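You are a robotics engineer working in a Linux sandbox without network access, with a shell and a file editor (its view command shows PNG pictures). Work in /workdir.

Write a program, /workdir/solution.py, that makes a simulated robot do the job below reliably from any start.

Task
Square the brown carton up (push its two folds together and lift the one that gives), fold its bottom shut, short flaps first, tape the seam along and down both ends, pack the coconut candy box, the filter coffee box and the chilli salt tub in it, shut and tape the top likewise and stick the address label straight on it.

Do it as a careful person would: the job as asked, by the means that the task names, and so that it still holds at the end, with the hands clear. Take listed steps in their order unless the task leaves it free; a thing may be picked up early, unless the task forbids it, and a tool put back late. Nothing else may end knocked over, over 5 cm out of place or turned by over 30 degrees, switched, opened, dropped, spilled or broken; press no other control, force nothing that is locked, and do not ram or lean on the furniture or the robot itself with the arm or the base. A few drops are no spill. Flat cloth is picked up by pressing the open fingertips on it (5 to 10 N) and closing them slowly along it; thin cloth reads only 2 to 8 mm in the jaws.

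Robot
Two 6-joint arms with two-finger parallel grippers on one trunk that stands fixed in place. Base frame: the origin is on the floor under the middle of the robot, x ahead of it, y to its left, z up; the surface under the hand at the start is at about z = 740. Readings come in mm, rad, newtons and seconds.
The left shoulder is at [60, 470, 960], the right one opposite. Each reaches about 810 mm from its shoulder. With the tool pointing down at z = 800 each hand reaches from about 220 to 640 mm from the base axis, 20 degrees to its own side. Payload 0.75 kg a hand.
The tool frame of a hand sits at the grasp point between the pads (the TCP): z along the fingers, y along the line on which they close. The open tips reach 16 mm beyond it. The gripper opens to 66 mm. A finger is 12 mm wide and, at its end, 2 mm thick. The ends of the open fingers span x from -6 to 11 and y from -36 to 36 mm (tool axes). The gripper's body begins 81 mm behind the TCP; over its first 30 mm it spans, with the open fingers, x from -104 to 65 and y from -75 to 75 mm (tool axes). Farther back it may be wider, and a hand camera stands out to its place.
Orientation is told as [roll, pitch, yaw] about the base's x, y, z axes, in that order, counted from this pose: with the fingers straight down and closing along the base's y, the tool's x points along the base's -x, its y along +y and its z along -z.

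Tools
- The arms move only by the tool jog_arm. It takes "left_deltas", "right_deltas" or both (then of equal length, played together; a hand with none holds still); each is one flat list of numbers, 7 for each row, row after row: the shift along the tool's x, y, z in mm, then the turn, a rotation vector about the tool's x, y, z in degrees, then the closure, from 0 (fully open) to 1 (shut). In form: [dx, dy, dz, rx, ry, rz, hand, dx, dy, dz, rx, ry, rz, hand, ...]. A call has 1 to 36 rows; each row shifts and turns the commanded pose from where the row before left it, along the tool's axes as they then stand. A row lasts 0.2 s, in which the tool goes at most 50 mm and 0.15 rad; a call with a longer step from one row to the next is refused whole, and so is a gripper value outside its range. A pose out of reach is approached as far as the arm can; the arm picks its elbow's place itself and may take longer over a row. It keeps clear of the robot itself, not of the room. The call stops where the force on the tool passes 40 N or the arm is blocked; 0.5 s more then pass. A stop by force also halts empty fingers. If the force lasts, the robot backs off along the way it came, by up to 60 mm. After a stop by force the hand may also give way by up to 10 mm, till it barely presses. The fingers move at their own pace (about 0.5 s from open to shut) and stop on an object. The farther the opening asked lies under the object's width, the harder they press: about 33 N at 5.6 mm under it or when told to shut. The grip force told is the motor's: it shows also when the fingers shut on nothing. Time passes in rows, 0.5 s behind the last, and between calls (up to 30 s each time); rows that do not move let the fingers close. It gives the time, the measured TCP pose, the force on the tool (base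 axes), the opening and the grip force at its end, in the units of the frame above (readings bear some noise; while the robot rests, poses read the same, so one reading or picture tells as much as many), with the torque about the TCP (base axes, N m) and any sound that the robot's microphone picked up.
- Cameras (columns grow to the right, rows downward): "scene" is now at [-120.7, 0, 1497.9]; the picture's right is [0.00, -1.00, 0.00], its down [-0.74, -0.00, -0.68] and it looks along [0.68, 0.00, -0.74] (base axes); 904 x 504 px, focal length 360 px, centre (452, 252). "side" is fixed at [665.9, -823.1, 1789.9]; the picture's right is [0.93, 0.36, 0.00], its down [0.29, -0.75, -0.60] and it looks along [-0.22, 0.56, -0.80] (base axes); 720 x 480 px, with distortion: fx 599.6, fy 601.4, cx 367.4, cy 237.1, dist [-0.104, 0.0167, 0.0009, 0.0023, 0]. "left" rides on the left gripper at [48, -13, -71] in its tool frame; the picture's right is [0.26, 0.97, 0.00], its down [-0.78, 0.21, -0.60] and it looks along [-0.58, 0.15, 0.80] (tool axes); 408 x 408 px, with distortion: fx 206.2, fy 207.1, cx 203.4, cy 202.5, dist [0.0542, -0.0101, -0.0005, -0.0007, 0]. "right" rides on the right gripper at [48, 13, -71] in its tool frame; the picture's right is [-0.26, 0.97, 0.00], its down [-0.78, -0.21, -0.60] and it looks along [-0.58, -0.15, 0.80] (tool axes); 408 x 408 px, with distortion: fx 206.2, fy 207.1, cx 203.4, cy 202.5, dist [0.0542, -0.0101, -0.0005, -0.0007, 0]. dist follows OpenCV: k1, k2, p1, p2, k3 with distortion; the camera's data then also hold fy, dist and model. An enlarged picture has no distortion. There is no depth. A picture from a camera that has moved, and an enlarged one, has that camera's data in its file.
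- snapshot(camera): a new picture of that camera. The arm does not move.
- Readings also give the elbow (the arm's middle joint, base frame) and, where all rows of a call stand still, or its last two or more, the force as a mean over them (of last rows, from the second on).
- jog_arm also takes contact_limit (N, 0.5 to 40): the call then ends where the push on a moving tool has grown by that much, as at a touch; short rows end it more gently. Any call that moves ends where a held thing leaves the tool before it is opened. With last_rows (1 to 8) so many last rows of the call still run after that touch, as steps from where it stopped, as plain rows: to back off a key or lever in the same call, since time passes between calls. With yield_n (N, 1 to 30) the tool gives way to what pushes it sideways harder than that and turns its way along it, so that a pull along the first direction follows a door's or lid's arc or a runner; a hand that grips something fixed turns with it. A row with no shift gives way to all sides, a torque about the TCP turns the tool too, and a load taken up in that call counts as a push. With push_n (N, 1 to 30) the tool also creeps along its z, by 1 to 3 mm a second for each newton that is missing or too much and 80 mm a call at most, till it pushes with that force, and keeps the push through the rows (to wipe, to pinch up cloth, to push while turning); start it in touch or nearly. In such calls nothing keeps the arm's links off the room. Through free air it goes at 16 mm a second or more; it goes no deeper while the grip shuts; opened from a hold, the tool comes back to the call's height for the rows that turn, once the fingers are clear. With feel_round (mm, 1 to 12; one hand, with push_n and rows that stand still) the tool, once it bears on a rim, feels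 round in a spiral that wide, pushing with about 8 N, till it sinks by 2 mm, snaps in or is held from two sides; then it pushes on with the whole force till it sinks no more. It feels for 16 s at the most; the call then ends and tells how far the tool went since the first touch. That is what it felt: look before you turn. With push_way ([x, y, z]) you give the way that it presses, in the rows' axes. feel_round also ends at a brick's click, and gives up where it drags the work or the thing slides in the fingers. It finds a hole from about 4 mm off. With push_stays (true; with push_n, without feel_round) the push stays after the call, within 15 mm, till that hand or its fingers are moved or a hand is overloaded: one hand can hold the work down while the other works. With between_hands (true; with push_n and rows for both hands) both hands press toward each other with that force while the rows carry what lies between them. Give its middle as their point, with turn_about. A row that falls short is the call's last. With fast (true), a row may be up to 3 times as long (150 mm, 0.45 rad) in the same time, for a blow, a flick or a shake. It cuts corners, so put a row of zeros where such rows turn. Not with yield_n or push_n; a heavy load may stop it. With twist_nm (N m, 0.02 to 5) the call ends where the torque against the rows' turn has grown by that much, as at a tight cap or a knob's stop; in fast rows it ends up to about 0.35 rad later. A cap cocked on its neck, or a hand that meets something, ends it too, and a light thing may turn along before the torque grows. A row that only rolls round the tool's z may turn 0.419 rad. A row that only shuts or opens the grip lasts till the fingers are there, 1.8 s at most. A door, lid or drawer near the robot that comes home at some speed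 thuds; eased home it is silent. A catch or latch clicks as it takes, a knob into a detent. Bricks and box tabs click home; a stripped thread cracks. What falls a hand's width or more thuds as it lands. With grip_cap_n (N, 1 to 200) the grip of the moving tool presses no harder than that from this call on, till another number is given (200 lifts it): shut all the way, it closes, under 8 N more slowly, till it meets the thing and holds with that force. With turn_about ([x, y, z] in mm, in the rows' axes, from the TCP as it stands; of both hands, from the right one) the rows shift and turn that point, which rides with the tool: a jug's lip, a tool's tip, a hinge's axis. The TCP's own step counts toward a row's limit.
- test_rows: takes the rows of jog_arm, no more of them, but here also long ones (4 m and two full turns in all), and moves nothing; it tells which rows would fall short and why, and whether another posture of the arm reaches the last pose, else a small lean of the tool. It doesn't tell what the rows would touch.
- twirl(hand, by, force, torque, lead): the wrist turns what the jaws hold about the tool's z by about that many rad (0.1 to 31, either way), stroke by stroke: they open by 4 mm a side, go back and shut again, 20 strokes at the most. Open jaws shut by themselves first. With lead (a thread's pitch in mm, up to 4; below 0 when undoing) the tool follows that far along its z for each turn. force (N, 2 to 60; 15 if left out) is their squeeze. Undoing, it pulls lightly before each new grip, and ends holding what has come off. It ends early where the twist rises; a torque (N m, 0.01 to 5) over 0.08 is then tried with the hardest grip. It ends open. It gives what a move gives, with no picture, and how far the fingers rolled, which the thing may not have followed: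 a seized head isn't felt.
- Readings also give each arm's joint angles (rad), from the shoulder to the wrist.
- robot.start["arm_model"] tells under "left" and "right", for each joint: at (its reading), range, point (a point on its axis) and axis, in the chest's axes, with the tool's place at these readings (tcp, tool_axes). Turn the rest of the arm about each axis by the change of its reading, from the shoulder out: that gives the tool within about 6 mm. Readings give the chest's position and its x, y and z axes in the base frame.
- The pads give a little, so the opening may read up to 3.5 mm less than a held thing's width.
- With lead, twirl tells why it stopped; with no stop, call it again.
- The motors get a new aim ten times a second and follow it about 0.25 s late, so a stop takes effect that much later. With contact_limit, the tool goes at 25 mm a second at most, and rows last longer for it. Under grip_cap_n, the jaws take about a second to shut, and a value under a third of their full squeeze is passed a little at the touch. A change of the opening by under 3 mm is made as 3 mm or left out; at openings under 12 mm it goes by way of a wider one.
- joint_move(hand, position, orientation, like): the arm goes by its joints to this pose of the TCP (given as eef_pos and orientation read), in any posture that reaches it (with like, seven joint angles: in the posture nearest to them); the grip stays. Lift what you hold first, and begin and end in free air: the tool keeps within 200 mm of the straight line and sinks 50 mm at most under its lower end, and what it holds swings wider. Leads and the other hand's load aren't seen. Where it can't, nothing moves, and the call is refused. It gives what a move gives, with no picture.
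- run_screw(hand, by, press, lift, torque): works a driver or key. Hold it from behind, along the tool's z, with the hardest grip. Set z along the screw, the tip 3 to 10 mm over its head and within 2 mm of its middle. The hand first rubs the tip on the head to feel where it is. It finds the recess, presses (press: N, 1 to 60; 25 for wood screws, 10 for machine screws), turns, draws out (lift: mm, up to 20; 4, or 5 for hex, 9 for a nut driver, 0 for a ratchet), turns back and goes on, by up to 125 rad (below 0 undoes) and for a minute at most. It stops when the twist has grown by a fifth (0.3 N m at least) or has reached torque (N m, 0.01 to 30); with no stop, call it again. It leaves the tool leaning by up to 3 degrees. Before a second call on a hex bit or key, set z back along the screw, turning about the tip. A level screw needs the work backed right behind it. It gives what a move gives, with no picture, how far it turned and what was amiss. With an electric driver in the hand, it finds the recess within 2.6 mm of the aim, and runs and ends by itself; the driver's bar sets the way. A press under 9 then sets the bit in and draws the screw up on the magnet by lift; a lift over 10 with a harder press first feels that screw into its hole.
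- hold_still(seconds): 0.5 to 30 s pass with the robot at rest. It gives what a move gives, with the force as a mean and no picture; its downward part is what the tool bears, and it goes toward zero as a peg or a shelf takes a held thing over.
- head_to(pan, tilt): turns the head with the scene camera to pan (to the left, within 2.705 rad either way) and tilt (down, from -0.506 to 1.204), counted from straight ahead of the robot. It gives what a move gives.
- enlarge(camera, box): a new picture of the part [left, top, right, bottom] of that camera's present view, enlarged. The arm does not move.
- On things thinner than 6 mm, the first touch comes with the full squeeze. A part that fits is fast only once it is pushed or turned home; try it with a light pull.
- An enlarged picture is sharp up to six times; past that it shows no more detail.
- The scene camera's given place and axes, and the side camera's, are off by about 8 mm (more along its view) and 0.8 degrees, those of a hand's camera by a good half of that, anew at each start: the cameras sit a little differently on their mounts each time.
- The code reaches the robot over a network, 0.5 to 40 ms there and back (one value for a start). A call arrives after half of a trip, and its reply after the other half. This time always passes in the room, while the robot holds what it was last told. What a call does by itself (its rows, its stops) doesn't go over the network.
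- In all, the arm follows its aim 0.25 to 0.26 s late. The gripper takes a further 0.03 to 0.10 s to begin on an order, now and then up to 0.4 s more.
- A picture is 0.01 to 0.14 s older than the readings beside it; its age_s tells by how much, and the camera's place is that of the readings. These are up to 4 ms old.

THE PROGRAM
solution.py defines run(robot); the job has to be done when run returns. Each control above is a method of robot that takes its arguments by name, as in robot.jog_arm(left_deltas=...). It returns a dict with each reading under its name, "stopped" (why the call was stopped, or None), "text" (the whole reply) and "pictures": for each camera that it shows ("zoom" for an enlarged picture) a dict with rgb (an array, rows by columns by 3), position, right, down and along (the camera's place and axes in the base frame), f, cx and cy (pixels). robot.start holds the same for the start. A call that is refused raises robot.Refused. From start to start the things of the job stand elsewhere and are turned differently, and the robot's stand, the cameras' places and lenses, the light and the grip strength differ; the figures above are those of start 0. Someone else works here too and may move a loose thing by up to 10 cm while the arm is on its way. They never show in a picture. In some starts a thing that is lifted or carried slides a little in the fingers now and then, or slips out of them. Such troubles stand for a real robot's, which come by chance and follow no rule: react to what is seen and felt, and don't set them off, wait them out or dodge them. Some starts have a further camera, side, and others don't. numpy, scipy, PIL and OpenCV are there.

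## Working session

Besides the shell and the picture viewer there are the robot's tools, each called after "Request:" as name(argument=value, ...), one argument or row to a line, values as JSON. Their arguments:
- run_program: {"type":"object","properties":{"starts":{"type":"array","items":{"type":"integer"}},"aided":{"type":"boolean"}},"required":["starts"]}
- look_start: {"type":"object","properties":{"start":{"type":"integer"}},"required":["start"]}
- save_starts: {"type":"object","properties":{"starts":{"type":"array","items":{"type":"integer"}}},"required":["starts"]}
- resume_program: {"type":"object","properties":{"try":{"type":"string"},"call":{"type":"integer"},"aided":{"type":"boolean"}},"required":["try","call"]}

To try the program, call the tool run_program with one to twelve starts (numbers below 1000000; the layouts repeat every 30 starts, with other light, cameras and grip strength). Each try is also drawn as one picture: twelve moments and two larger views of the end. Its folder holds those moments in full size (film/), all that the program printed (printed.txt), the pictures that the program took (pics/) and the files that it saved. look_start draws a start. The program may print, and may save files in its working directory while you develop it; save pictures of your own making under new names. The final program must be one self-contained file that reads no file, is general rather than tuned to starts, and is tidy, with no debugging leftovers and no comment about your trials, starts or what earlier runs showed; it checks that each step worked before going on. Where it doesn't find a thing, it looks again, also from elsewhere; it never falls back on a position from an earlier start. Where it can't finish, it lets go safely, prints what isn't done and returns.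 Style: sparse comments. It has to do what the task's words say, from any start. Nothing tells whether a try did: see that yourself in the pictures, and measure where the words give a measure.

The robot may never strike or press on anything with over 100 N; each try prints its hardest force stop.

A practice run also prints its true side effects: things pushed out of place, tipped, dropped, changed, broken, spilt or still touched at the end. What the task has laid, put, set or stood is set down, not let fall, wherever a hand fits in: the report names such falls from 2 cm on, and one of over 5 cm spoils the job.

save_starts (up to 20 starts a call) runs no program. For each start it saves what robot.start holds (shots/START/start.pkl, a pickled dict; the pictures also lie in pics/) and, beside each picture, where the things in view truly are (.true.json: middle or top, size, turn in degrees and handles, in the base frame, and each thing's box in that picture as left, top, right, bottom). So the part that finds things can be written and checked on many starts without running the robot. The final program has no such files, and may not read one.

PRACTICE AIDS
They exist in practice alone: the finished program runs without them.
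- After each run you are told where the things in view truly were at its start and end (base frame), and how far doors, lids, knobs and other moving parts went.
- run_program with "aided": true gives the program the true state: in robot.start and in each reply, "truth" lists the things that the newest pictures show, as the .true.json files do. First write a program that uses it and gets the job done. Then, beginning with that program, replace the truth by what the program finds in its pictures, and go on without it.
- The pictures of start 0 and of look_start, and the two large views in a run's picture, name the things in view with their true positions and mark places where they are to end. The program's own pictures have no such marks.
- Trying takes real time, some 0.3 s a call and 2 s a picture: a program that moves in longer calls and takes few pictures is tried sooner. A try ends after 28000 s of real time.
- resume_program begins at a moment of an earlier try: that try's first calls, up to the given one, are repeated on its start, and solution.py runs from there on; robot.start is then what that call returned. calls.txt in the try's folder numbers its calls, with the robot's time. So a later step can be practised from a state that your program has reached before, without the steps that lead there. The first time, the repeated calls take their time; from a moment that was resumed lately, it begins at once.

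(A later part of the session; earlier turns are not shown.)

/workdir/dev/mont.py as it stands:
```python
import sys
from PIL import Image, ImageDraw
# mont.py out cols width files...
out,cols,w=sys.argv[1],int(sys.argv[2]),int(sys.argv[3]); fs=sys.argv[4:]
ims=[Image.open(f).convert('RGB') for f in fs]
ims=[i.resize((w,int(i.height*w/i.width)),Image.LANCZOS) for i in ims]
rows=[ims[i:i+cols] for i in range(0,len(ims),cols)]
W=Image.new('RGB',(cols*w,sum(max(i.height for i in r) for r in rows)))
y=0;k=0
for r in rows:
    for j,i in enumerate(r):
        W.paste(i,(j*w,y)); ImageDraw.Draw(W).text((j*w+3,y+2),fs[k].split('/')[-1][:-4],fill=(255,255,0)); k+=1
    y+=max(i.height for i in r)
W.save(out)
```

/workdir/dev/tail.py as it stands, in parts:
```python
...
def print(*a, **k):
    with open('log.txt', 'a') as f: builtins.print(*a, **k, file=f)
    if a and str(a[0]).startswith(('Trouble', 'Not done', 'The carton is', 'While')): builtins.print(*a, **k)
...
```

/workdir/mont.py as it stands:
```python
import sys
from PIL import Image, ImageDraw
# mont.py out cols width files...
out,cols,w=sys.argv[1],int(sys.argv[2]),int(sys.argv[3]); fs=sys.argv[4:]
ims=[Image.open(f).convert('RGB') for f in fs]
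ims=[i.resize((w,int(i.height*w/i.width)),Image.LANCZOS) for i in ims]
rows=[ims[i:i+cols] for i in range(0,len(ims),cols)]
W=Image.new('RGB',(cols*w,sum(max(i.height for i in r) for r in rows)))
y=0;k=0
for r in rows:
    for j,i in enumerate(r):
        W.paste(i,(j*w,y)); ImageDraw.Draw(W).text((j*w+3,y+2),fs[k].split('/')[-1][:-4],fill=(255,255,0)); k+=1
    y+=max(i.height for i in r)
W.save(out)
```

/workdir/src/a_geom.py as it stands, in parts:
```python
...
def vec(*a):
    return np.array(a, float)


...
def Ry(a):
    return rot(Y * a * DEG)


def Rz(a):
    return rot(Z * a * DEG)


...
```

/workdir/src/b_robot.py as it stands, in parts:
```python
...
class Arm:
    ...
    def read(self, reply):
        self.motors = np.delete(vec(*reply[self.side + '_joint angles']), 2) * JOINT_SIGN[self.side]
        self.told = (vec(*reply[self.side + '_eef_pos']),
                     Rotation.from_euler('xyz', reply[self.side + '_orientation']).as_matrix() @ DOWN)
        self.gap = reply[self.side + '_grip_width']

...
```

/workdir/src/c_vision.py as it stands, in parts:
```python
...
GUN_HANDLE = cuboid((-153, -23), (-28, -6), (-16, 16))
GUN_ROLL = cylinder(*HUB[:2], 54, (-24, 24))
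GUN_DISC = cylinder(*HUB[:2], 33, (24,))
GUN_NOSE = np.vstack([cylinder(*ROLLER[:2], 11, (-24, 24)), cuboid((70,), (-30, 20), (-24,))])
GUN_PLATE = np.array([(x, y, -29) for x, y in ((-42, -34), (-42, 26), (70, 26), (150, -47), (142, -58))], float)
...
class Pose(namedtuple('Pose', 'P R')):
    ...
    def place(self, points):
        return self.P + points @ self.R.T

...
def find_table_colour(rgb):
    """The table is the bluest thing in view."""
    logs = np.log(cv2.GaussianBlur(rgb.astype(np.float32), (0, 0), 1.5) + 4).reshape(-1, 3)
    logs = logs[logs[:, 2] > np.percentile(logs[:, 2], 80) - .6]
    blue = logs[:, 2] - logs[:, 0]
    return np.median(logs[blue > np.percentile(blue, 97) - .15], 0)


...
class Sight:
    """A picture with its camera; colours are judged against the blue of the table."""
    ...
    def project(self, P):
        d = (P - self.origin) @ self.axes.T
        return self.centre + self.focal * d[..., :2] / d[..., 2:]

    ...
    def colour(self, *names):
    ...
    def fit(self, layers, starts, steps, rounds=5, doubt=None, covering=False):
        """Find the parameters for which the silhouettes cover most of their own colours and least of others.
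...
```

```bash
cd /workdir && cat src/d_start.py src/f_close.py; cat dev/dry.py dev/dry2.py; cat dev/tail.py dev/drop3.py mk3.sh mkfinal.sh
```

```text
# ---------------------------------------------------------------- finding the bearings

HEAD = -.06, .87
SHOWING = [(0, .4, 2.8, -.8, -1.5, -.8), (.1, -.2, 2.4, -1.7, -1.3, -.1), (-.1, .5, 1.9, -1.9, -1.5, -.2),
           (.7, .8, 1.3, -1.9, -1.2, .2), (1, .9, 1.1, -1.3, -1, -.1), (1, .7, 1.6, -.7, -.8, .2),
           (1, .9, .8, 1.2, 1, -1.8), (.4, .1, 1.8, .6, 1.6, -1.8)]
EXPECTED_ERROR = np.r_[6, 6, 9, .01, .01, .01, np.tile(np.r_[vec(1.4, .6, .6, 3.5, .9, 3.5) * DEG, 3, 3, 3], 2)]
RESTING = vec(0, 1.2, 0)


def assume(rig, x):
    rig.camera_error, rig.left.zero, rig.left.mount, rig.right.zero, rig.right.mount = np.split(
        x * EXPECTED_ERROR, (6, 12, 15, 21))


def adjust(job):
    """Solve for the camera's mounting and the arms' errors, from the fingertips seen and the table touched."""
    rig = job.rig

    def misses(x):
        assume(rig, x)
        out = []
        for side, motors, gap, picture, finger, pixel in job.sightings:
            arm, sight = getattr(rig, side), Sight(picture, rig.camera_error)
            way = arm.way_at(motors + arm.zero)
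            out += list((sight.project(way.P + way.R[:, 1] * finger * gap / 2) - pixel) / sight.scale(way.P))
        for side, motors in job.touches:
            arm = getattr(rig, side)
            way = arm.way_at(motors + arm.zero)
            out += [way.P[2] - 3 * abs(way.R[2, 0]) - TABLE] * 3
        return np.r_[out, x * .7]

    plans = [arm.plan - arm.zero for arm in rig.arms]
    for loss in ('soft_l1', 'cauchy'):
        job.errors = least_squares(misses, job.errors, loss=loss, f_scale=3, max_nfev=12).x
    spread = np.median(np.abs(misses(job.errors)[:-len(job.errors)]))
    for arm, plan in zip(rig.arms, plans):
        arm.plan = plan + arm.zero
        arm.goal = arm.way_at(arm.plan)
    rig.wide.correct(rig.camera_error)
    print('cal', len(job.sightings), spread.round(2), rig.camera_error[:3].round(1), *[f'{(a.zero / DEG).round(1)} {a.mount.round(1)}' for a in rig.arms]) if job.touches else 0  # DEV
    return spread


def calibrate(job):
    """Show the fingertips to the scene camera in several postures."""
    rig = job.rig
    rig.park()
    rig.face(*HEAD)
    rig.table_colour = find_table_colour(rig.wide.rgb)
    shots = []
    for arm in rig.arms:
        poses = np.array(SHOWING) * JOINT_SIGN[arm.side]
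        arm.jump(np.r_[PARKED, poses[0, 3:]])
        for q in poses:
            arm.jump(q)
            shots.append((arm, arm.motors, arm.gap, rig.look(arm.now.P, 280)))
        arm.park()
        arm.jump(np.r_[PARKED, RESTING])
    for reach in (70, 20, 6):
        job.sightings = []
        for arm, motors, gap, sight in shots:
            sight.correct(rig.camera_error)
            job.sightings += [(arm.side, motors, gap, dict(sight.picture, rgb=None), *tip)
                              for tip in sight.fingertips(arm.way_at(motors + arm.zero).opened(gap), reach)]
        spread = adjust(job) if job.sightings else 9
    if spread > 2 or min(sum(s[0] == arm.side for s in job.sightings) for arm in rig.arms) < 7:
        raise Failed('the fingertips are not seen clearly')


def touch_table(job):
    """Lower both hands until they rest on the table, and correct the arms' heights by that."""
    rig = job.rig
    heights = {arm: [arm.now.P[2]] for arm in rig.arms}
    for _ in range(14):
        rig.play({arm: [arm.goal.moved(-Z * 2.5)] for arm in heights})
        for arm, zs in list(heights.items()):
            zs.append(arm.now.P[2])
            if len(zs) > 3 and zs[-4] - zs[-1] < 2.2:
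                job.touches += [(arm.side, arm.motors)] * bool(zs[-1] < TABLE + 8.5)
                print('touch', arm.side, vec(*zs).round(1), 'aim', arm.goal.P[2].round(1), end='; ')  # DEV
                del heights[arm]
        if not heights:
            return adjust(job)
    raise Failed('the table is not felt')


def search(rig, find, near=None, height=260):
    """Look for a thing about the place where it should be, then everywhere, then with the arms and the head moved."""
    if near is not None:
        try:
            return find(rig.look(near, height))
        except Failed:
            pass
    try:
        return find(rig.look(vec(430, -80, TABLE), 760))
    except Failed:
        pass
    for pan in (.3, -.4):
        rig.face(pan, HEAD[1])
        try:
            return find(rig.look(vec(430, 700 * pan, TABLE), 760))
        except Failed as failure:
            reason = failure
        finally:
            rig.face(*HEAD)
    raise reason


class Job:
    """What is known of the things, and how often the present step has been tried."""

    def __init__(self, rig):
        self.rig, self.left, self.right = rig, rig.left, rig.right
        self.edge = self.work = self.lying = self.box = self.label = None
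        self.gun = self.gun_home = self.gun_left = self.carried = None
        self.goods, self.packed, self.sightings, self.touches = {}, [], [], []
        self.errors = np.zeros(len(EXPECTED_ERROR))
        self.folded, self.taped, self.tries = False, False, 0


def obstacles(job, but=None, carton=True):
    """Blocks to keep clear of: goods, the label and its feeder, the tape gun and the standing carton."""
    gun, label = job.gun_home, job.label
    blocks = [(pose, vec(*good[2:5]) / 2) for good, pose in job.goods.items() if good != but]
    blocks += [(label, vec(58, 39, 4)), (Pose(label.at(26, 0, -35), label.R), vec(61, 62, 38)),
               (Pose(gun.at(0, -25, 0), gun.R), vec(155, 22, 18))]
    blocks += [(Pose(gun.at(*HUB), Rz(a)), vec(54, 22, 26)) for a in (0, 45, 90, 135)]
    return blocks + [(job.box, vec(88, 118, 135))] * bool(carton and job.box)


def see_flat(job):
    x, y, yaw = search(job.rig, find_flat)
    job.lying = vec(x, y, yaw, 2, 0)
    return Pose(vec(x, y, TABLE), Rz(yaw))


def see_label(job):
    near = job.label and job.label.P
    job.label = search(job.rig, lambda sight: find_label(sight, LABEL_HEIGHT, lambda p: p[1] > -50), near)
    return job.label


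def see_goods(job):
    """Look for the goods that are not packed yet."""
    carton = job.box.place(carton_shape(90, STRAIGHT, SHUT)) if job.box else lying_shape(*job.lying)
    ignored = [*carton, job.gun_home.place(np.vstack([GUN_HANDLE, GUN_ROLL]))]
    known = {good.name: pose.P for good, pose in job.goods.items()}
    job.goods = dict(search(job.rig, lambda sight: find_good(sight, good, ignored), known.get(good.name))
                     for good in GOODS if all(good.name != other.name for other in job.packed))


def survey(job):
    rig = job.rig
    calibrate(job)
    job.edge = search(rig, find_table_edge)
    job.work = vec(np.clip(job.edge + 90, 365, 410), WORK_Y, TABLE)
    job.gun_home = job.gun_left = search(rig, find_gun)
    see_flat(job)
    see_label(job)
    see_goods(job)
    compare(job); print('edge', job.edge)  # DEV


# ---------------------------------------------------------------- folding the flaps

LID = LONG_HINGE + BOARD
SHORT_DOWN, CREASED, LONG_DOWN = (0, 55, 0, 55), (0, 55, 0, 90), (70, 90, 70, 90)


def on_flap(box, out, angle, radius, aside=ZERO):
    """A point on the outside of the upper flap whose wall faces `out`."""
    hinge = out * vec(HALF_WIDTH, HALF_LENGTH, 0) + Z * (LONG_HINGE if out[0] else SHORT_HINGE)
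    return box.at(*hinge + (Z * cos(angle) - out * sin(angle)) * radius + (out * cos(angle) + Z * sin(angle)) * BOARD + aside)


def fold_short_flaps(job):
    rig, box = job.rig, job.box

    def pair(angle, radius, force=0):
        dip = 20 + max(0, angle - 20) / 4
        return tuple(Way(on_flap(box, Y * s, angle, radius), box.R @ aimed(-90 * s, dip), 60,
                         box.R @ vec(0, s * cos(angle), sin(angle)) * -force) for s in (1, -1))

    fold = [pair(0, 62), pair(20, 62, 3), pair(40, 62, 3), pair(60, 50, 3), pair(80, 50, 3), pair(100, 50, 3)]
    rig.enter([pair(-45, 95), pair(-15, 65)] + fold)
    unmoved(job, STRAIGHT)
    rig.both(pair(-15, 65))
    rig.both(*fold, step=12)
    rig.wait(3)
    print('shorts', lags(job), truth_box(job))  # DEV
    short = max(arm.now.P[2] - arm.goal.P[2] for arm in rig.arms)
    rig.both(pair(70, 50), pair(30, 62), pair(-20, 80), step=20)
    if short > 12:
        raise Failed('the short flaps did not go down')


def crease(job):
    """Pinch the right short flap against its wall, so that it stays level by itself."""
    right, box = job.right, job.box

    def way(lean, depth, inside, gap=OPEN):
        R = box.R @ frame(vec(0, sin(lean), -cos(lean)), -X)
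        return Way(box.at(0, inside - HALF_LENGTH - 1, SHORT_HINGE - depth), R, gap)

    down = [way(5, -95, 25), way(5, -45, 25), way(5, 0, 22), way(15, 20, 20), way(20, 32, 16, 60)]
    right.enter(down)
    unmoved(job, SHORT_DOWN)
    right.go(*down[1:], step=14)
    right.go(way(20, 32, 12, 40), way(20, 32, 12, 18), hold=3)
    job.rig.wait(5)
    print('crease', lags(job), truth_box(job))  # DEV
    pinched = right.gap
    right.go(way(20, 32, 16), hold=2)
    right.go(*down[-2::-1], step=20)
    if pinched > 28:
        raise Failed('the short flap did not crease')


def holding_flaps(box, height=0):
    return Way(box.at(0, 78, LID + height), box.R @ aimed(-90, 30), OPEN)


def fold_long_flaps(job):
    """The left hand, astride the near flap, keeps the left short flap level until the far flap lies on it."""
    rig, left, right, box = job.rig, job.left, job.right, job.box

    def astride(y, z, gap=56):
        return Way(box.at(-68, y, SHORT_HINGE + z), box.R @ aimed(-90, 25), gap)

    def far(angle, radius, force=0):
        return Way(on_flap(box, X, angle, radius, Y * 20), box.R @ aimed(110, 46), 0,
                   box.R @ vec(cos(angle), 0, sin(angle)) * -force)

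    def near(angle, radius, force=0):
        return Way(on_flap(box, -X, angle, radius, Y * 78 + X * OPEN / 2), box.R @ aimed(-90, 30), OPEN,
                   box.R @ vec(-cos(angle), 0, sin(angle)) * -force)

    fold = [(0, 66, 0), (15, 66, 5), (40, 62, 5), (65, 54, 5), (90, 47, 8)]
    right.enter([far(-20, 110), far(-20, 72)] + [far(*f) for f in fold])
    unmoved(job, CREASED)
    pin = astride(76, 0, 40)
    left.go(astride(150, 70), astride(80, 62))
    left.go(astride(76, 0), pin, pin.pushing(-Z * 12), step=12, hold=1)
    print('pin', lags(job), truth_box(job))  # DEV
    right.go(far(-20, 72))
    rig.both(*[(pin.pushing(box.R @ X * force * cos(angle) - Z * 12), far(angle, radius, force))
               for angle, radius, force in fold], step=12, hold=1)
    print('far', lags(job), truth_box(job))  # DEV
    if right.now.P[2] - right.goal.P[2] > 12:
        right.go(far(40, 66), far(-5, 75), far(-20, 110), step=15)
        left.go(pin, astride(76, 30, 44), astride(78, 66, 44), astride(150, 70), step=15)
        raise Failed('the far long flap did not go down')
    left.go(pin, astride(76, 30, 44), astride(78, 66, 44), step=15)
    job.folded = True
    rig.both(*[(near(angle, radius, force), far(*fold[-1]).pushing(box.R @ X * -force * cos(angle) - Z * 10))
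               for angle, radius, force in fold], step=12, hold=1)
    print('near', lags(job), truth_box(job))  # DEV
    left.go(holding_flaps(box).pushing(-Z * 14))
    right.go(far(*fold[-1][:2]), far(60, 70), far(60, 70).moved(vec(0, -140, 50)))
    print('held', lags(job), truth_box(job))  # DEV


def hold_flaps(job):
    """Press both long flaps down from above, unless the left hand is on them already."""
    left = job.left
    if left.parked:
        box = centred(job, LONG_DOWN)
        left.enter([holding_flaps(box, 80).moved(Y * 100), holding_flaps(box, 70), holding_flaps(box)])
        left.go(holding_flaps(box, 70))
        left.go(holding_flaps(box), holding_flaps(box).pushing(-Z * 14), step=10, hold=1)
    if left.now.P[2] - left.goal.P[2] > 10:
        raise Failed('the long flaps do not lie flat')


def shut(job):
    if not job.folded:
        centred(job, STRAIGHT)
        fold_short_flaps(job)
        see_box(job, SHORT_DOWN)
        crease(job)
        see_box(job, CREASED)
        fold_long_flaps(job)
    hold_flaps(job)
"""Kinematic dry run: python3 dev/dry.py [layouts]"""
import sys, pickle, inspect, glob, math
sys.path.insert(0,'/workdir/dev')
from layouts import layout
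src=''.join(open(f).read() for f in sorted(glob.glob('/workdir/src/[a-z]_*.py')))
exec('\n'.join(l if not l.endswith('# DEV') else '' for l in src.split('\n')))
GUNS=pickle.load(open('/workdir/dev/guns.pkl','rb'))
EDGES=pickle.load(open('/workdir/dev/edges.pkl','rb'))
W=type('W',(),{})()
def where():
    return [f.function for f in inspect.stack(0)[2:] if f.function not in ('go','play','both','shift','grip','<listcomp>','enter','jump','park','row','_row','fake_call','call','<dictcomp>')][0]
class Dummy:
    def share(s,*a): return 1
def fake_call(rig,tool,**k):
    for a in rig.arms:
        if tool=='jog_arm' and a.side+'_deltas' in k:
            a.motors=a.plan.copy(); a.gap=a.goal.gap
            if a.gap==0:
                names=[f.function for f in inspect.stack(0)]
                if a.side=='right' and ('take_gun' in names or W.job.gun): a.gap=22
                if 'pick' in names or 'put_in' in names or 'hand_over' in names: a.gap=W.good.width-1.5
    return {'text':'','stopped':None}
Rig.call=fake_call
Rig.look=lambda *a,**k: Dummy(); Arm.look=lambda *a: Dummy(); Rig.face=lambda *a: 0
def note(kind,val):
    key=(W.step,W.at,kind); W.notes[key]=min(val,W.notes.get(key,1e9))
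def check(arm,q,jump=False):
    job=W.job; p,R=chain(arm.side,q)[:2]
    pts=hand_points(Way(p+R@TIP,R,arm.goal.gap))
    blocks=[(pose,vec(*g[2:5])/2) for g,pose in job.goods.items() if not (W.at in('pick','put_in','hand_over','carrying','drag') and g==W.good or W.at=='drag' or g in job.packed)]
    ob=obstacles(job)[len(job.goods):]
    if W.at!='take_label': blocks+=ob[:2]
    if not job.gun and W.at not in('take_gun','put_gun_back'): blocks+=ob[2:7]
    if blocks: note(arm.side[0]+'-things',clearance(pts,blocks))
    note(arm.side[0]+'-table',pts[16:,2].min()-TABLE)
    if jump and job.box: note(arm.side[0]+'-jumpbox',clearance(pts,[(Pose(job.box.P+Z*(0 if job.box.P[2]==INVERTED or not job.folded else -40),job.box.R),vec(84,114,W.top if job.box.P[2]==INVERTED or not job.folded else 94))]))
    note(arm.side[0]+'-room',100*min((q-LOW).min(),(HIGH-q).min()))
def _row(arm,way):
    q=arm.joints(way,arm.plan); note(arm.side[0]+'-swing',100*(.5-np.abs(q-arm.plan).max())); arm.plan,arm.goal=q,way; check(arm,q); return [0]*7
Arm.row=_row
_play=Rig.play
def play(rig,*a,**k):
    W.at=where(); return _play(rig,*a,**k)
Rig.play=play
def jump(arm,q):
    W.at=where()+'/jump'; W.top=54 if W.job.folded else 131
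    for u in np.linspace(0,1,12)[1:]: check(arm,arm.plan+(q-arm.plan)*u,True)
    arm.plan=q; arm.motors=q.copy(); arm.goal=arm.way_at(q)
Arm.jump=jump
Rig.settle=lambda *a: 0
def resync(arm): arm.plan,arm.goal=arm.motors,arm.now
Arm.resync=resync
def touch_table(job): job.touches=[1]
def jitter(mm,deg): return vec(*W.rng.uniform(-mm,mm,2),0),Rz(W.rng.uniform(-deg,deg))
def see_flat(job):
    if where()=='make_room':
        W.n+=1
        if W.n==3:
            d,R=jitter(7,3); W.flat=Pose(roomiest_place(job)+d,R)
    job.lying=vec(*W.flat.P[:2],W.flat.yaw,2,0); return W.flat
def see_lying(job,corners,free=0):
    c={(2,8,15):12,(2,20,35,50):22,(40,70,90,112):112,(25,45,75,90,105):91}.get(corners,corners[0])
    job.lying[3]=c; return W.flat,c
def see_box(job,upper,corner=90):
    if W.seen!=(W.step,where()) and where() not in('unmoved','put_in','set_back'):
        d,R=jitter(*W.spread); job.box=Pose(vec(*job.work[:2],job.box.P[2])+d,R)
    W.seen=(W.step,where()); return job.box
def see_label(job): return job.label
def see_goods(job): job.goods={g:p for g,p in job.goods.items() if g not in job.packed}
def search(rig,find,near=None,height=0): return W.job.gun_home
def find_held_gun(*a): return vec(W.rng.uniform(12,24),W.rng.uniform(-5,5),-3)
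def seam_is_bare(job): return where()=='tape'
def bare_spots(*a): return []
def fit_good(sight,good,*a): W.good=good; return W.job.goods[good],1
_pick=pick
def pick(job,arm,grasp,*a): W.good=grasp.good; W.plan.append(arm.side[0]+grasp.good.colour); _pick(job,arm,grasp,*a)
_drag=drag
def drag(job,good):
    W.plan.append('drag'+good.colour); W.good=good; _drag(job,good); job.goods[good]=Pose(vec(*job.left.goal.P[:2],job.goods[good].P[2]),job.goods[good].R)
_li=look_inside
def look_inside(job,good):
    try: _li(job,good)
    except AttributeError: pass
    job.packed.append(good); job.carried=None
def find_held_label(*a): return vec(0,0,0,30)
def check_label(job): pass
def dry(i,seed=0,spread=(14,7),steps=None):
    T=layout(i); W.rng=np.random.default_rng(seed*100+i); W.notes={}; W.n=0; W.seen=0; W.spread=spread; W.plan=[]; W.packed={}
    rig=Rig.__new__(Rig); rig.arms=[]
    for side in('left','right'):
        a=Arm.__new__(Arm); a.rig,a.side,a.zero,a.mount,a.point,a.load,a.gap=rig,side,np.zeros(6),ZERO,TIP,(ZERO,ZERO),OPEN
        a.outward=Y if side=='left' else -Y; a.goal=Way(gap=OPEN); a.held=None; a.motors=np.r_[PARKED,RESTING]; a.resync(); rig.arms.append(a)
    rig.left,rig.right=rig.arms; rig.wide=Dummy(); rig.wide.origin=vec(-120,0,1498)
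    job=W.job=Job(rig); c=T['brown carton inside']; yaw=c['yaw']+90
    W.flat=Pose(vec(*c.get('top',c.get('centre'))[:2],TABLE)+Rz(yaw)@X*45,Rz(yaw))
    job.edge=EDGES.get(i,255); job.work=vec(np.clip(job.edge+90,365,410),WORK_Y,TABLE)
    g=GUNS[i]; job.gun_home=job.gun_left=Pose(vec(g[0],g[1],GUN_HEIGHT),Rz(g[2]))
    job.goods={g:Pose(vec(*T[g.name]['centre']),Rz(T[g.name]['yaw'])) for g in GOODS}
    l=T['address label']; job.label=Pose(vec(*l['centre']),Rz(l['yaw']+90))
    out=[]
    for n,(name,step,_) in enumerate(STEPS[1:],1):
        W.step=f'{n}{step.__name__}'
        try: step(job)
        except Failed as e:
            out.append(f'FAIL {W.step} {[f.function for f in inspect.trace()][1:3]} {str(e)[:70]}')
            job.gun=None
            for a in rig.arms: a.point=TIP; a.motors=np.r_[PARKED,RESTING]; a.resync()
            if n<=2: job.box=Pose(vec(*job.work[:2],INVERTED),np.eye(3))
            if n==5: job.box,job.folded=Pose(vec(*job.work[:2],UPRIGHT),np.eye(3)),False
            if n==6: job.goods={}
    lim={'things':3,'table':3,'jumpbox':8,'room':4,'swing':20}
    out+=[f'{s}.{a}.{k}={v:.0f}' for (s,a,k),v in W.notes.items() if v<lim[k[2:]]]
    return out
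if __name__=='__main__':
    for i in [int(a) for a in sys.argv[1:]] or range(30):
        print(i,*dry(i),W.plan,sep=' | ',flush=True)
import sys; sys.path.insert(0,'/workdir/dev')
from dry import *
a,b=int(sys.argv[1]),int(sys.argv[2])
for i in range(a,b):
    worst={}
    for seed in range(3):
        for o in dry(i,seed):
            if o.startswith('FAIL'): worst[o]=0
            else:
                k,v=o.split('='); worst[k]=min(int(v),worst.get(k,99))
    print(i,*[f'{k}={v}' for k,v in worst.items() if 'room' not in k and 'swing' not in k],sep=' ',flush=True)


# ================================================================ DEV
import pickle, glob, time, traceback
from PIL import Image
np.set_printoptions(linewidth=200, formatter={'float': lambda v: f'{v:.4g}' if abs(v) > .005 else '0'})
TRUTH = {}
LAST = 99
TRIES = 5
_call = Rig.call
def _counted(self, tool, **k):
    self.n = getattr(self, 'n', 0) + 1
    r = _call(self, tool, **k)
    self.t = r.get('time', getattr(self, 't', 0))
    for t in r.get('truth') or []: TRUTH[t['name'].replace('brown carton ', '')] = t
    if r.get('stopped'): print('STOP', self.n, r['stopped'][:130])
    if 'as far as the arm can' in r.get('text', ''): print('SHORT', self.n, r['text'].split('as far as the arm can')[1][:100])
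    for l in r.get('text', '').split('\n'):
        if 'heard' in l.lower(): self.heard = getattr(self, 'heard', []) + [l[7:70]]
    for h in SHOULDER:
        if h + '_wrist_force' in r: getattr(self, h).F = vec(*r[h + '_wrist_force'])
    return r
Rig.call = _counted
def truth(job):
    if 'truth' in job.rig.robot.start: job.rig.call('snapshot', camera='scene')
    return TRUTH
def truth_lying(job):
    T = truth(job)
    if 'brown carton' not in T: return ''
    c = T['brown carton']; return f"| true {c['centre']} {c['yaw'] + 90} tilt {c['tilt']} wall {T['left wall']['now']}"
def truth_box(job):
    T = truth(job)
    if not {'brown carton', 'left wall', 'right wall'} <= set(T): return ''
    c = T['brown carton']; P = (vec(*T['left wall']['centre']) + vec(*T['right wall']['centre'])) / 2
    f = lambda e: [round(T.get(f'{n} {e} flap', {'now': -99})['now']) for n in ('back', 'left', 'front', 'right')]
    return f"| true {P.round()} {wrap(c['yaw'] + 90, 180)} tilt {c['tilt']} wall {T['left wall']['now']} bot {f('bottom')} top {f('top')}"
def lags(job):
    h = getattr(job.rig, 'heard', []); job.rig.heard = []
    return ' '.join(f"{a.side[0]} {(a.now.P - a.goal.P).round()} F{a.F.round()} w{a.gap:.0f}" for a in job.rig.arms) + (f' {h}' if h else '')
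def compare(job):
    T = truth(job); out = []
    for n, p in [(g.name, p) for g, p in job.goods.items()] + [('red tape gun', job.gun_home), ('address label', job.label)]:
        if n in T: out.append(f"{n.split()[1]} {(p.P - T[n]['centre'])[:2].round(1)} {wrap(heading(p.R[:, 0]) - T[n]['yaw'], 90):.1f}")
    print('errors', *out, 'work', job.work)
def shot(job, name, P=None, size=420, side=True):
    P = vec(380, -220, 840) if P is None else P
    Image.fromarray(job.rig.look(P, size).rgb).save(name + 'c.png')
    c = SIDE.get('c')
    if c and side:
        s = Sight(dict(c, rgb=None), np.zeros(6)); u = s.project(P); h = vec(1.5, 1) * size * s.scale(P) / 2
        box = np.r_[np.maximum(u - h, 0), np.minimum(u + h, (720, 480))]
        Image.fromarray(job.rig.call('enlarge', camera='side', box=[int(v) for v in box])['pictures']['zoom']['rgb']).save(name + 'i.png')
SIDE = {}
def plain(v):
    if isinstance(v, Pose): return ('@pose', v.P, v.R)
    if isinstance(v, Way): return ('@way', *v)
    if isinstance(v, Good): return ('@good', *v)
    if isinstance(v, Sight): return ('@sight', dict(v.picture, rgb=v.rgb[..., :0]))
    if isinstance(v, list): return [plain(x) for x in v]
    if isinstance(v, dict): return {plain(k): plain(x) for k, x in v.items()}
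    return v
def unplain(v):
    if isinstance(v, tuple) and v and isinstance(v[0], str):
        if v[0] == '@pose': return Pose(*v[1:])
        if v[0] == '@way': return Way(*v[1:])
        if v[0] == '@good': return Good(*v[1:])
        if v[0] == '@sight': return Sight(v[1], np.zeros(6))
    if isinstance(v, list): return [unplain(x) for x in v]
    if isinstance(v, dict): return {unplain(k): unplain(x) for k, x in v.items()}
    return v
def objs(job): return job, job.rig, job.left, job.right
def mark(job, name):
    job.rig.wait(.5)
    st = [plain({k: v for k, v in o.__dict__.items() if k not in ('rig', 'robot', 'left', 'right', 'arms')}) for o in objs(job)]
    with open('state2.pkl', 'ab') as f: pickle.dump((job.rig.t, np.r_[job.left.motors, job.right.motors], st, TRUTH, SIDE), f)
    print('MARK', name, job.rig.n, 't', round(job.rig.t))
def restore(job):
    import os
    t = job.rig.robot.start['time']; key = np.r_[job.left.motors, job.right.motors]; found = []
    for fn in sorted(glob.glob('../*_' + os.getcwd().split('_')[-1] + '/state2.pkl'), reverse=True)[:12]:
        with open(fn, 'rb') as f:
            while True:
                try: t1, k1, st, T, S = pickle.load(f)
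                except EOFError: break
                found.append((abs(t1 - t) / (300 + t * 2) + np.abs(k1 - key).max(), fn, t1, st, T, S))
    d, fn, t1, st, T, S = min(found, key=lambda o: o[0])
    print('RESTORED', fn, round(d, 3), t1, t)
    if d > .12: raise SystemExit('NOT RESTORED')
    for o, d in zip(objs(job), st): o.__dict__.update({k: v for k, v in unplain(d).items() if k not in ('motors', 'told', 'gap', 'n')})
    job.packed = job.packed or []; TRUTH.update(T); SIDE.update(S); job.rig.wide.correct(job.rig.camera_error)
    job.rig.n = [s['n'] for s in st if 'n' in s][0]
def begin(job):
    robot = job.rig.robot; job.done = 0
    if robot.start['time'] > 0: restore(job)
    elif 'side' in robot.start['pictures']: SIDE['c'] = dict(robot.start['pictures']['side'], rgb=None)
def trouble(job, e):
    print('  FAILED call', job.rig.n, 't', round(job.rig.t), lags(job), truth_box(job), [f'{l.name}:{l.lineno}' for l in traceback.extract_tb(e.__traceback__)[2:5]]); shot(job, f'fail{job.rig.n}')
import builtins
def print(*a, **k):
    with open('log.txt', 'a') as f: builtins.print(*a, **k, file=f)
    if a and str(a[0]).startswith(('Trouble', 'Not done', 'The carton is', 'While')): builtins.print(*a, **k)
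IN_LINE_ = frame(-X, Z)
def truth_gun(job):
    T = truth(job)
    if 'red tape gun' not in T: return None
    g = T['red tape gun']; C = vec(*g['centre']); H = vec(*g['handles'][0]); R1 = job.right.now.R @ IN_LINE_ if C[2] > 800 else Rz(g['yaw'])
    def res(w):
        R = rot(w) @ R1; hx = math.hypot(R[0, 0], R[1, 0])
        return np.r_[(R @ vec(-93.2, -17, 0) - (H - C)) / .5, (math.acos(np.clip(R[2, 2], -1, 1)) / DEG - g['tilt']) / .4, hx * wrap(heading(R[:, 0]) - g['yaw']) / .4, w / .3]
    return Pose(C, rot(least_squares(res, np.ones(3) * .01).x) @ R1)
def gun_rel(job):
    G = truth_gun(job)
    if G is None: return ''
    w = job.right.now; p = w.P - w.R @ job.right.point
    return f'| true roller in tool {(w.R.T @ (G.at(140, -50, 0) - p)).round(1)} turn {(rotvec(w.R.T @ G.R @ IN_LINE_.T) / DEG).round(1)}'
def roller(job):
    G = truth_gun(job); T = TRUTH
    if G is None: return lags(job)
    c = T['brown carton']; R = Rz(wrap(c['yaw'] + 90, 180)); P = (vec(*T['left wall']['centre']) + vec(*T['right wall']['centre'])) / 2
    h = getattr(job.rig, 'heard', []); job.rig.heard = []; M = R.T @ G.R
    return f"{(R.T @ (G.at(140, -50, 0) - P)).round()} psi {math.atan2(M[1, 0], -M[2, 0]) / DEG:.0f} tilt {M[0, 0] / DEG:.0f} F{job.right.F.round()} box {(P - job.box.P).round()} {h or ''}"
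def truth_good(job, good, pose):
    T = truth(job)
    if good.name not in T: return ''
    g = T[good.name]
    return f"| good {(pose.R.T @ (vec(*g['centre']) - pose.P)).round()} yaw {wrap(g['yaw'] - pose.yaw, 180):.0f} tilt {g.get('tilt')}"
def truth_label(job, pose):
    g = truth(job).get('address label')
    return g and f"| label {(pose.R.T @ (vec(*g['centre']) - pose.P)).round()} yaw {wrap(g['yaw'] + 90 - pose.yaw, 180):.0f} tilt {g.get('tilt')}"
_arm_init = Arm.__init__
def _init(self, rig, side, reply):
    _arm_init(self, rig, side, reply if side in reply['pictures'] else dict(reply, pictures={side: {'rgb': np.random.randint(0, 255, (9, 9, 3))}}))
Arm.__init__ = _init
def trace(job, what):
    r = job.right; b = job.box
    print(what, 'aim', ((r.goal.P - b.P) @ b.R).round(), 'lag', ((r.now.P - r.goal.P) @ b.R).round(), f'w{r.gap:.0f}', 'true', roller(job))


def true_rest(job):
    g = truth(job).get('red tape gun')
    if not g: return None
    C, H = vec(*g['centre']), vec(*g['handles'][0]); best = []
    for R0, *_ in GUN_RESTS:
        R1 = Rz(g['yaw']) @ R0
        def res(w):
            R = rot(w) @ R1
            return np.r_[(R @ vec(-93.2, -17, 0) - (H - C)) / .5, (math.acos(np.clip(R[2, 2], -1, 1)) / DEG - g['tilt']) / .4, wrap(heading(R[:, 0]) - g['yaw']) / .4, w / .3]
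        s = least_squares(res, np.ones(3) * .01); best.append((s.cost, rot(s.x) @ R1))
    return Pose(C, min(best, key=lambda o: o[0])[1])
_see_gun = see_gun

def see_gun(job, expected):
    if job.gun_left: return _see_gun(job, expected)
    try: gun, err = _see_gun(job, expected), None
    except Failed as e: gun, err = None, e
    TRUTH.pop('red tape gun', None); job.rig.look(expected.P, 500); r = job.rig.call('enlarge', camera='scene', box=[452, 200, 752, 400])
    T = true_rest(job); n = job.rig.n
    if T:
        s = job.rig.look(T.P, 460); pickle.dump((s.picture, job.rig.camera_error, job.rig.table_colour, T.P, T.R), open(f'fallen{n}.pkl', 'wb'))
        print('TRUE', n, T.P, 'yaw', round(heading(T.R[:, 0])), 'up', T.R[2].round(2), 'seen', gun and ((gun.at(*GRIP) - T.at(*GRIP)).round(), round(norm(rotvec(gun.R @ T.R.T)) / DEG)))
    else: print('TRUE', n, 'none', gun and gun.P); shot(job, f'none{n}', expected.P, 700, False)
    if err: raise err
    return gun
COUNT = [None]
_row = Arm.row
def row(arm, way):
    r = _row(arm, way)
    if arm.side == 'right' and arm.held and COUNT[0] is not None:
        COUNT[0] -= 1
        if COUNT[0] == 0: print('DROP at', way.P.round())
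        if -5 < COUNT[0] <= 0: r[6] = .45
    return r
Arm.row = row
_tape = tape
def tape(job):
    rng = np.random.default_rng(int(job.gun_home.P[0] * 1000) + job.rig.n)
    COUNT[0] = int(rng.integers(10, 72)) if not job.tries else None
    try: _tape(job)
    finally: COUNT[0] = None
STEPS = [(n, tape if f is _tape else f, t) for n, f, t in STEPS]
TRIES = 6
#!/bin/bash
# dev build: ./mk3.sh [extra files]   (lines ending '# FINAL' are left out)
cat src/[a-z]_*.py dev/tail.py "$@" | sed 's/^.*# FINAL$//' > solution.py
python3 -c "import solution"
#!/bin/bash
# final build: drops '# DEV' lines
cat src/[a-z]_*.py | grep -v '# DEV$' | sed 's/  # FINAL$//' > solution.py
python3 -c "import solution"
```

```bash
cd /workdir && ls runs/098_start179/ runs/098_start179/pics | tail -40; cat runs/098_start179/printed.txt; cat runs/098_start179/pics/273_zoom.json
```

```text
378_zoom.json
378_zoom.png
384_zoom.json
384_zoom.png
385_zoom.json
385_zoom.png
387_zoom.json
387_zoom.png
393_zoom.json
393_zoom.png
399_zoom.json
399_zoom.png
406_zoom.json
406_zoom.png
412_zoom.json
412_zoom.png
413_zoom.json
413_zoom.png
414_zoom.json
414_zoom.png
421_zoom.json
421_zoom.png
427_zoom.json
427_zoom.png
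434_zoom.json
434_zoom.png
440_zoom.json
440_zoom.png
441_zoom.json
441_zoom.png
442_zoom.json
442_zoom.png
448_zoom.json
448_zoom.png
455_zoom.json
455_zoom.png
461_zoom.json
461_zoom.png
467_zoom.json
467_zoom.png
Trouble taping the bottom: the tape gun has slipped out of the fingers.
Trouble taping the bottom: the tape gun does not lie free.
Trouble taping the bottom: the tape gun does not lie free.
Trouble taping the bottom: the tape gun does not lie free.
Trouble taping the bottom: the tape gun does not lie free.
Trouble taping the bottom: the tape gun does not lie free.
Trouble taping the bottom: the tape gun does not lie free.
Trouble taping the bottom: the tape gun does not lie free.
Not done: taping the bottom, turning the carton upright, packing the goods, folding the top shut, taping the top, sticking the label on.
{"position": [-123.1, -5.1, 1494.5], "right": [-0.0608, -0.9981, 0.0], "down": [-0.7613, 0.0464, -0.6468], "along": [0.6456, -0.0393, -0.7627], "f": 1057.2, "cx": -52.0, "cy": 296.6, "age_s": 0.027}
```

View /workdir/runs/098_start179/pics/273_zoom.png

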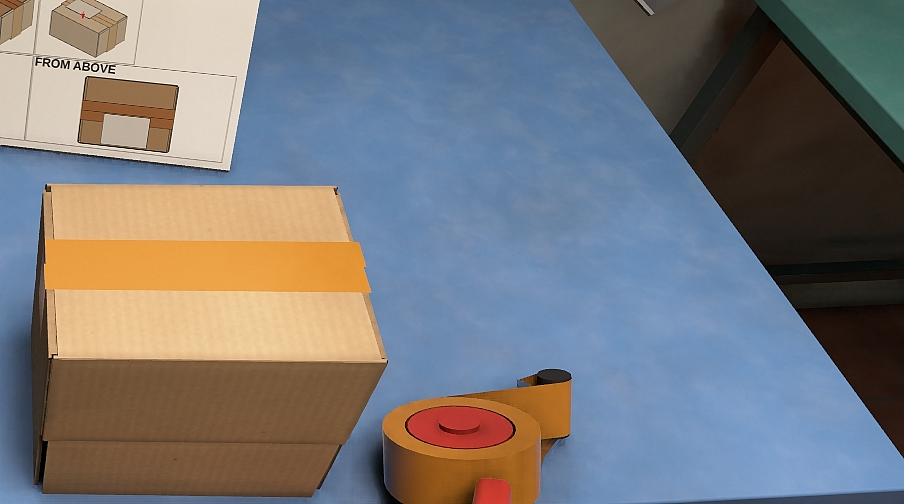

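```bash
cd /workdir && ls runs/098_start179/pics | grep png | sed -n '60,90p' | tr '\n' ' '; python3 mont.py v/m.png 2 700 runs/098_start179/pics/{280,286,293}_zoom.png runs/098_start179/pics/274_zoom.png 2>&1 | tail -2; grep -n "" runs/098_start179/calls.txt | sed -n '262,296p' | cut -c1-150
```

```text
280_zoom.png 286_zoom.png 293_zoom.png 300_zoom.png 301_zoom.png 302_zoom.png 308_zoom.png 315_zoom.png 322_zoom.png 328_zoom.png 329_zoom.png 330_zoom.png 337_zoom.png 343_zoom.png 350_zoom.png 356_zoom.png 357_zoom.png 359_zoom.png 365_zoom.png 372_zoom.png 378_zoom.png 384_zoom.png 385_zoom.png 387_zoom.png 393_zoom.png 399_zoom.png 406_zoom.png 412_zoom.png 413_zoom.png 414_zoom.png 421_zoom.png     fp = builtins.open(filename, "rb")
FileNotFoundError: [Errno 2] No such file or directory: 'runs/098_start179/pics/274_zoom.png'
262:262 414.5 s enlarge
263:263 414.8 s enlarge
264:264 418.7 s joint_move
265:265 420.1 s joint_move
266:266 420.9 s jog_arm
267:267 427.0 s jog_arm
268:268 428.7 s joint_move
269:269 428.7 s enlarge
270:270 433.5 s joint_move
271:271 435.2 s joint_move
272:272 435.9 s jog_arm
273:273 442.1 s jog_arm
274:274 443.5 s joint_move
275:275 443.5 s enlarge
276:276 448.1 s joint_move
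277:277 449.5 s joint_move
278:278 450.2 s jog_arm
279:279 456.4 s jog_arm
280:280 458.0 s joint_move
281:281 458.1 s enlarge
282:282 461.8 s joint_move
283:283 463.2 s joint_move
284:284 463.9 s jog_arm
285:285 470.1 s jog_arm
286:286 471.7 s joint_move
287:287 471.8 s enlarge
288:288 474.5 s enlarge
289:289 474.7 s enlarge
290:290 478.5 s joint_move
291:291 479.9 s joint_move
292:292 480.6 s jog_arm
293:293 486.8 s jog_arm
294:294 488.4 s joint_move
295:295 488.5 s enlarge
296:296 492.4 s joint_move
```

```bash
cd /workdir && ls runs/098_start179/pics | grep png | tr '\n' ' '; python3 mont.py v/m.png 2 700 runs/098_start179/pics/{280,286,293,300}_zoom.png 2>&1 | tail -2; ls runs/098_start179 runs/098_start179/film
```

```text
000_left.png 000_right.png 000_scene.png 000_side.png 004_scene.png 008_zoom.png 010_zoom.png 012_zoom.png 014_zoom.png 017_zoom.png 019_zoom.png 021_zoom.png 024_zoom.png 030_zoom.png 032_zoom.png 035_zoom.png 037_zoom.png 039_zoom.png 041_zoom.png 044_zoom.png 046_zoom.png 050_zoom.png 051_zoom.png 052_zoom.png 053_zoom.png 055_zoom.png 056_zoom.png 057_zoom.png 058_zoom.png 067_zoom.png 079_zoom.png 080_zoom.png 089_zoom.png 101_zoom.png 106_zoom.png 111_zoom.png 117_zoom.png 125_zoom.png 134_zoom.png 141_zoom.png 142_zoom.png 153_zoom.png 161_zoom.png 162_zoom.png 172_zoom.png 178_zoom.png 184_zoom.png 193_zoom.png 198_zoom.png 208_zoom.png 212_zoom.png 216_zoom.png 222_zoom.png 225_zoom.png 226_zoom.png 236_zoom.png 242_zoom.png 272_zoom.png 273_zoom.png 280_zoom.png 286_zoom.png 293_zoom.png 300_zoom.png 301_zoom.png 302_zoom.png 308_zoom.png 315_zoom.png 322_zoom.png 328_zoom.png 329_zoom.png 330_zoom.png 337_zoom.png 343_zoom.png 350_zoom.png 356_zoom.png 357_zoom.png 359_zoom.png 365_zoom.png 372_zoom.png 378_zoom.png 384_zoom.png 385_zoom.png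 387_zoom.png 393_zoom.png 399_zoom.png 406_zoom.png 412_zoom.png 413_zoom.png 414_zoom.png 421_zoom.png 427_zoom.png 434_zoom.png 440_zoom.png 441_zoom.png 442_zoom.png 448_zoom.png 455_zoom.png 461_zoom.png 467_zoom.png runs/098_start179:
calls.txt
film
film.png
pics
printed.txt
solution.py

runs/098_start179/film:
00_0s.png
01_37s.png
02_60s.png
03_97s.png
04_129s.png
05_188s.png
06_238s.png
07_333s.png
08_411s.png
09_563s.png
10_659s.png
11_771s.png
```

View /workdir/v/m.png

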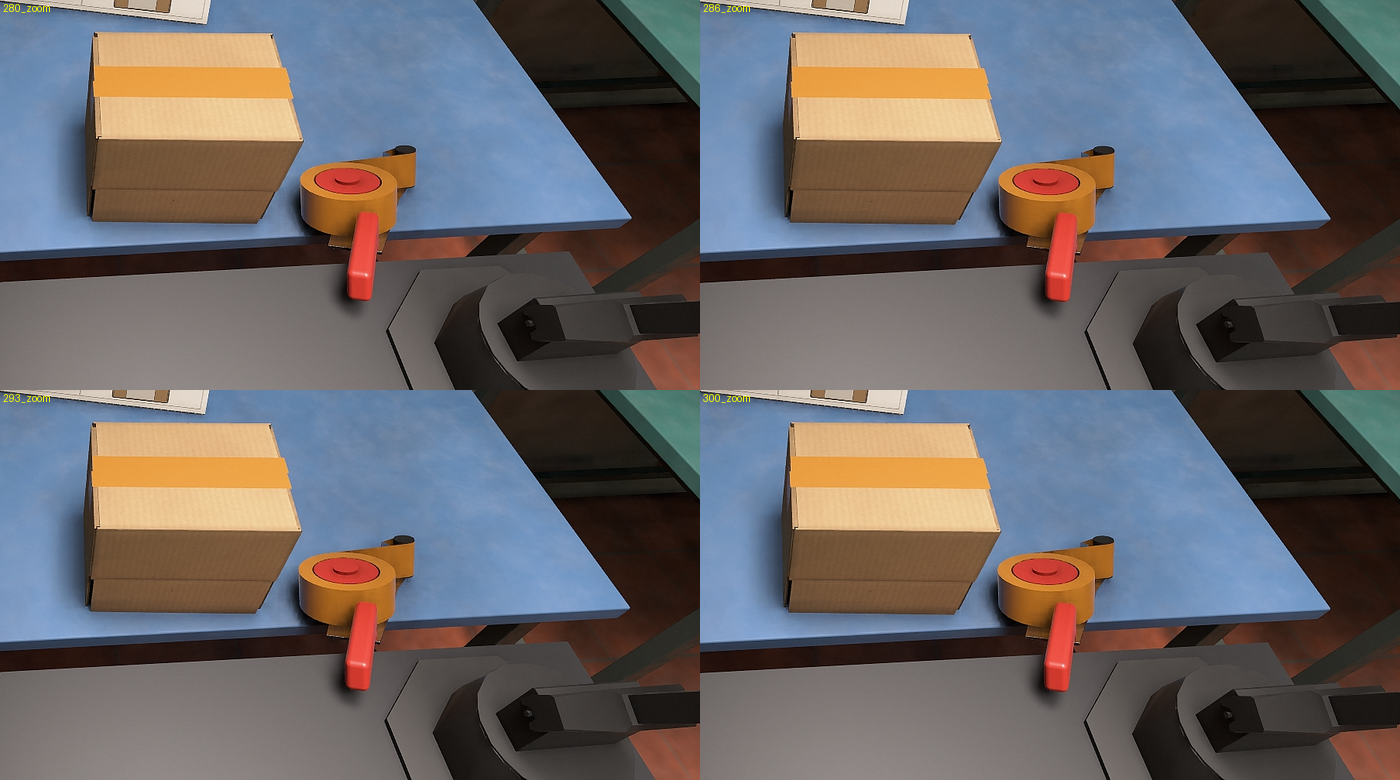

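```bash
cd /workdir && cat dev/falltest.py; cat dev/sub.py; ls runs/*/fallen*.pkl | wc -l
```

```text
exec(open('dev/off.py').read().replace("l if not l.endswith('# DEV') else ''","l if not l.endswith('# DEV') or 'fallen' in l else ''"))
import re,time
for d in sorted(sum([glob.glob(f'runs/{p}_*') for p in sys.argv[1:]],[])):
    seen=set()
    for f in sorted(glob.glob(d+'/fallen*.pkl'),key=lambda f:int(f.split('fallen')[1][:-4])):
        pic,err,tc,P,R=pickle.load(open(f,'rb')); k=tuple((P/8).round())
        if k in seen: continue
        seen.add(k); s=Sight(pic,err,tc); T=Pose(P,R); carton=[]
        log=open(d+'/log.txt').read().split('TRUE '+f.split('fallen')[1][:-4]+' ')[0]
        b=re.findall(r'^box \[(\S+) (\S+) (\S+?)[ \]]',log,re.M)
        if b:
            sh=lambda x,y,yaw: [p for up in (LONG_DOWN,SHUT) for p in Pose(vec(x,y,INVERTED),Rz(yaw)).place(carton_shape(90,up,STRAIGHT))]
            x=s.fit([(sh,['card'],['table'])],[vec(*map(float,b[-1]))],(4,4,2),doubt=vec(4,4,1))[0]; carton=sh(*x)
        t=time.time()
        try: g=find_fallen_gun(s,carton); r=((g.at(*GRIP)-T.at(*GRIP)).round(),(g.at(35,9,0)-T.at(35,9,0)).round(),round(norm(rotvec(g.R@R.T))/DEG))
        except Failed: r=None
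        bad=r is None or norm(r[0])>16 or r[2]>12
        print('  BAD' if bad else '     ',f[5:],P[2],R[2].round(1),*(r or ['none']),f'{time.time()-t:.0f}s',flush=True)
def sub(fn,a,b):
    s=open(fn).read(); assert s.count(a)==1,(fn,s.count(a),a); open(fn,'w').write(s.replace(a,b))
def between(fn,a,b,new):
    s=open(fn).read(); i=s.index(a); j=s.index(b,i+1) if b else len(s); open(fn,'w').write(s[:i]+new+s[j:])
80
```

```bash
cd /workdir && cat dev/off.py; cat > dev/t_lean.py <<'E'
exec(open('dev/off.py').read().replace("l if not l.endswith('# DEV') else ''","l if not l.endswith('# DEV') or 'fallen' in l else ''"))
import json
from PIL import Image
def load(n):
    p=json.load(open(f'runs/098_start179/pics/{n}.json')); p['rgb']=np.array(Image.open(f'runs/098_start179/pics/{n}.png').convert('RGB')); return p
tc=find_table_colour(load('004_scene')['rgb'])
s=Sight(load('280_zoom'),np.zeros(6),tc)
def pose(x,y,yaw,p,z): return Pose(vec(x,y,z),Rz(yaw)@Ry(p))
L=[(lambda *x:[pose(*x).place(GUN_ROLL),pose(*x).place(GUN_NOSE)],['card'],['table','red']),(lambda *x:[pose(*x).place(GUN_HANDLE),pose(*x).place(GUN_DISC)],['red']*2,['table','card'])]
x,q=s.fit(L,[(256,-401,0,14,806)],(5,5,4,3,0.01),covering=True); print(x,q)
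im=s.rgb.copy()
for part in (GUN_ROLL,GUN_NOSE,GUN_HANDLE,GUN_DISC,GUN_PLATE):
    cv2.polylines(im,[cv2.convexHull(s.project(pose(*x).place(part)).astype(np.int32))],True,(255,255,0),1)
for z,c in ((837,(0,255,0)),(808,(0,255,255))):
    cv2.polylines(im,[s.project(np.array([(182,-602,z),(182,0,z),(60,0,z),(60,-602,z)],float)).astype(np.int32)],True,c,1)
m=s.colour('red'); im2=s.rgb//2; im2[m]=(255,0,0)
Image.fromarray(np.vstack([im,im2])).save('v/m.png')
E
python3 dev/t_lean.py
```

```text
"""Offline helpers: exec(open('dev/off.py').read())"""
import sys, glob, json, pickle
src=''.join(open(f).read() for f in sorted(glob.glob('/workdir/src/[a-z]_*.py')))
exec('\n'.join(l if not l.endswith('# DEV') else '' for l in src.split('\n')))
from PIL import Image
np.set_printoptions(linewidth=200,suppress=True,precision=2)
def rigstate(run):
    out=[]
    with open(f'/workdir/runs/{run}/state2.pkl','rb') as f:
        while True:
            try: out.append(pickle.load(f)[2])
            except EOFError: return out
def sight_of(run,name):
    st=rigstate(run)[-1][1]
    f=f'/workdir/runs/{run}/pics/{name}.png'
    pic=json.load(open(f[:-3]+'json')); pic['rgb']=np.array(Image.open(f).convert('RGB'))
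    return Sight(pic,st['camera_error'],st['table_colour'])
def overlay(s,shapes,out):
    a=s.rgb.copy(); b=np.zeros_like(a)
    for n,c in (('table',(0,0,160)),('card',(200,150,60)),('red',(255,0,0)),('green',(0,255,0)),('white',(255,255,255))): b[s.colour(n)]=c
    for sh,c in zip(shapes,((0,255,0),(255,0,255),(0,255,255))):
        cs=cv2.findContours(s.draw(sh).astype(np.uint8),cv2.RETR_LIST,cv2.CHAIN_APPROX_NONE)[0]
        for im in (a,b): cv2.drawContours(im,cs,-1,c,1)
    im=np.hstack([a,b]); im=cv2.resize(im,None,fx=1400/im.shape[1],fy=1400/im.shape[1],interpolation=cv2.INTER_AREA); Image.fromarray(im).save(out)
def zoom_at(run,call):
    """Sight of the last enlarge call up to that call."""
    calls=[l.split() for l in open(f'/workdir/runs/{run}/calls.txt') if l[0].isdigit()]
    z=[int(c[0]) for c in calls if c[-1]=='enlarge']; fs=sorted(glob.glob(f'/workdir/runs/{run}/pics/*zoom.png'),key=lambda f:int(f.split('/')[-1].split('_')[0]))
    return sight_of(run,[f for c,f in zip(z[-len(fs):],fs) if c<=call][-1].split('/')[-1][:-4])
def stack(fs,out='/tmp/o.png'):
    ims=[Image.open(f) for f in fs]; W=Image.new('RGB',(max(i.width for i in ims),sum(i.height for i in ims))); y=0
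    for i in ims: W.paste(i,(0,y)); y+=i.height
    W.save(out)
[ 256.   -413.5   -31.75   18.5   805.96] 0.7805489897727966
```

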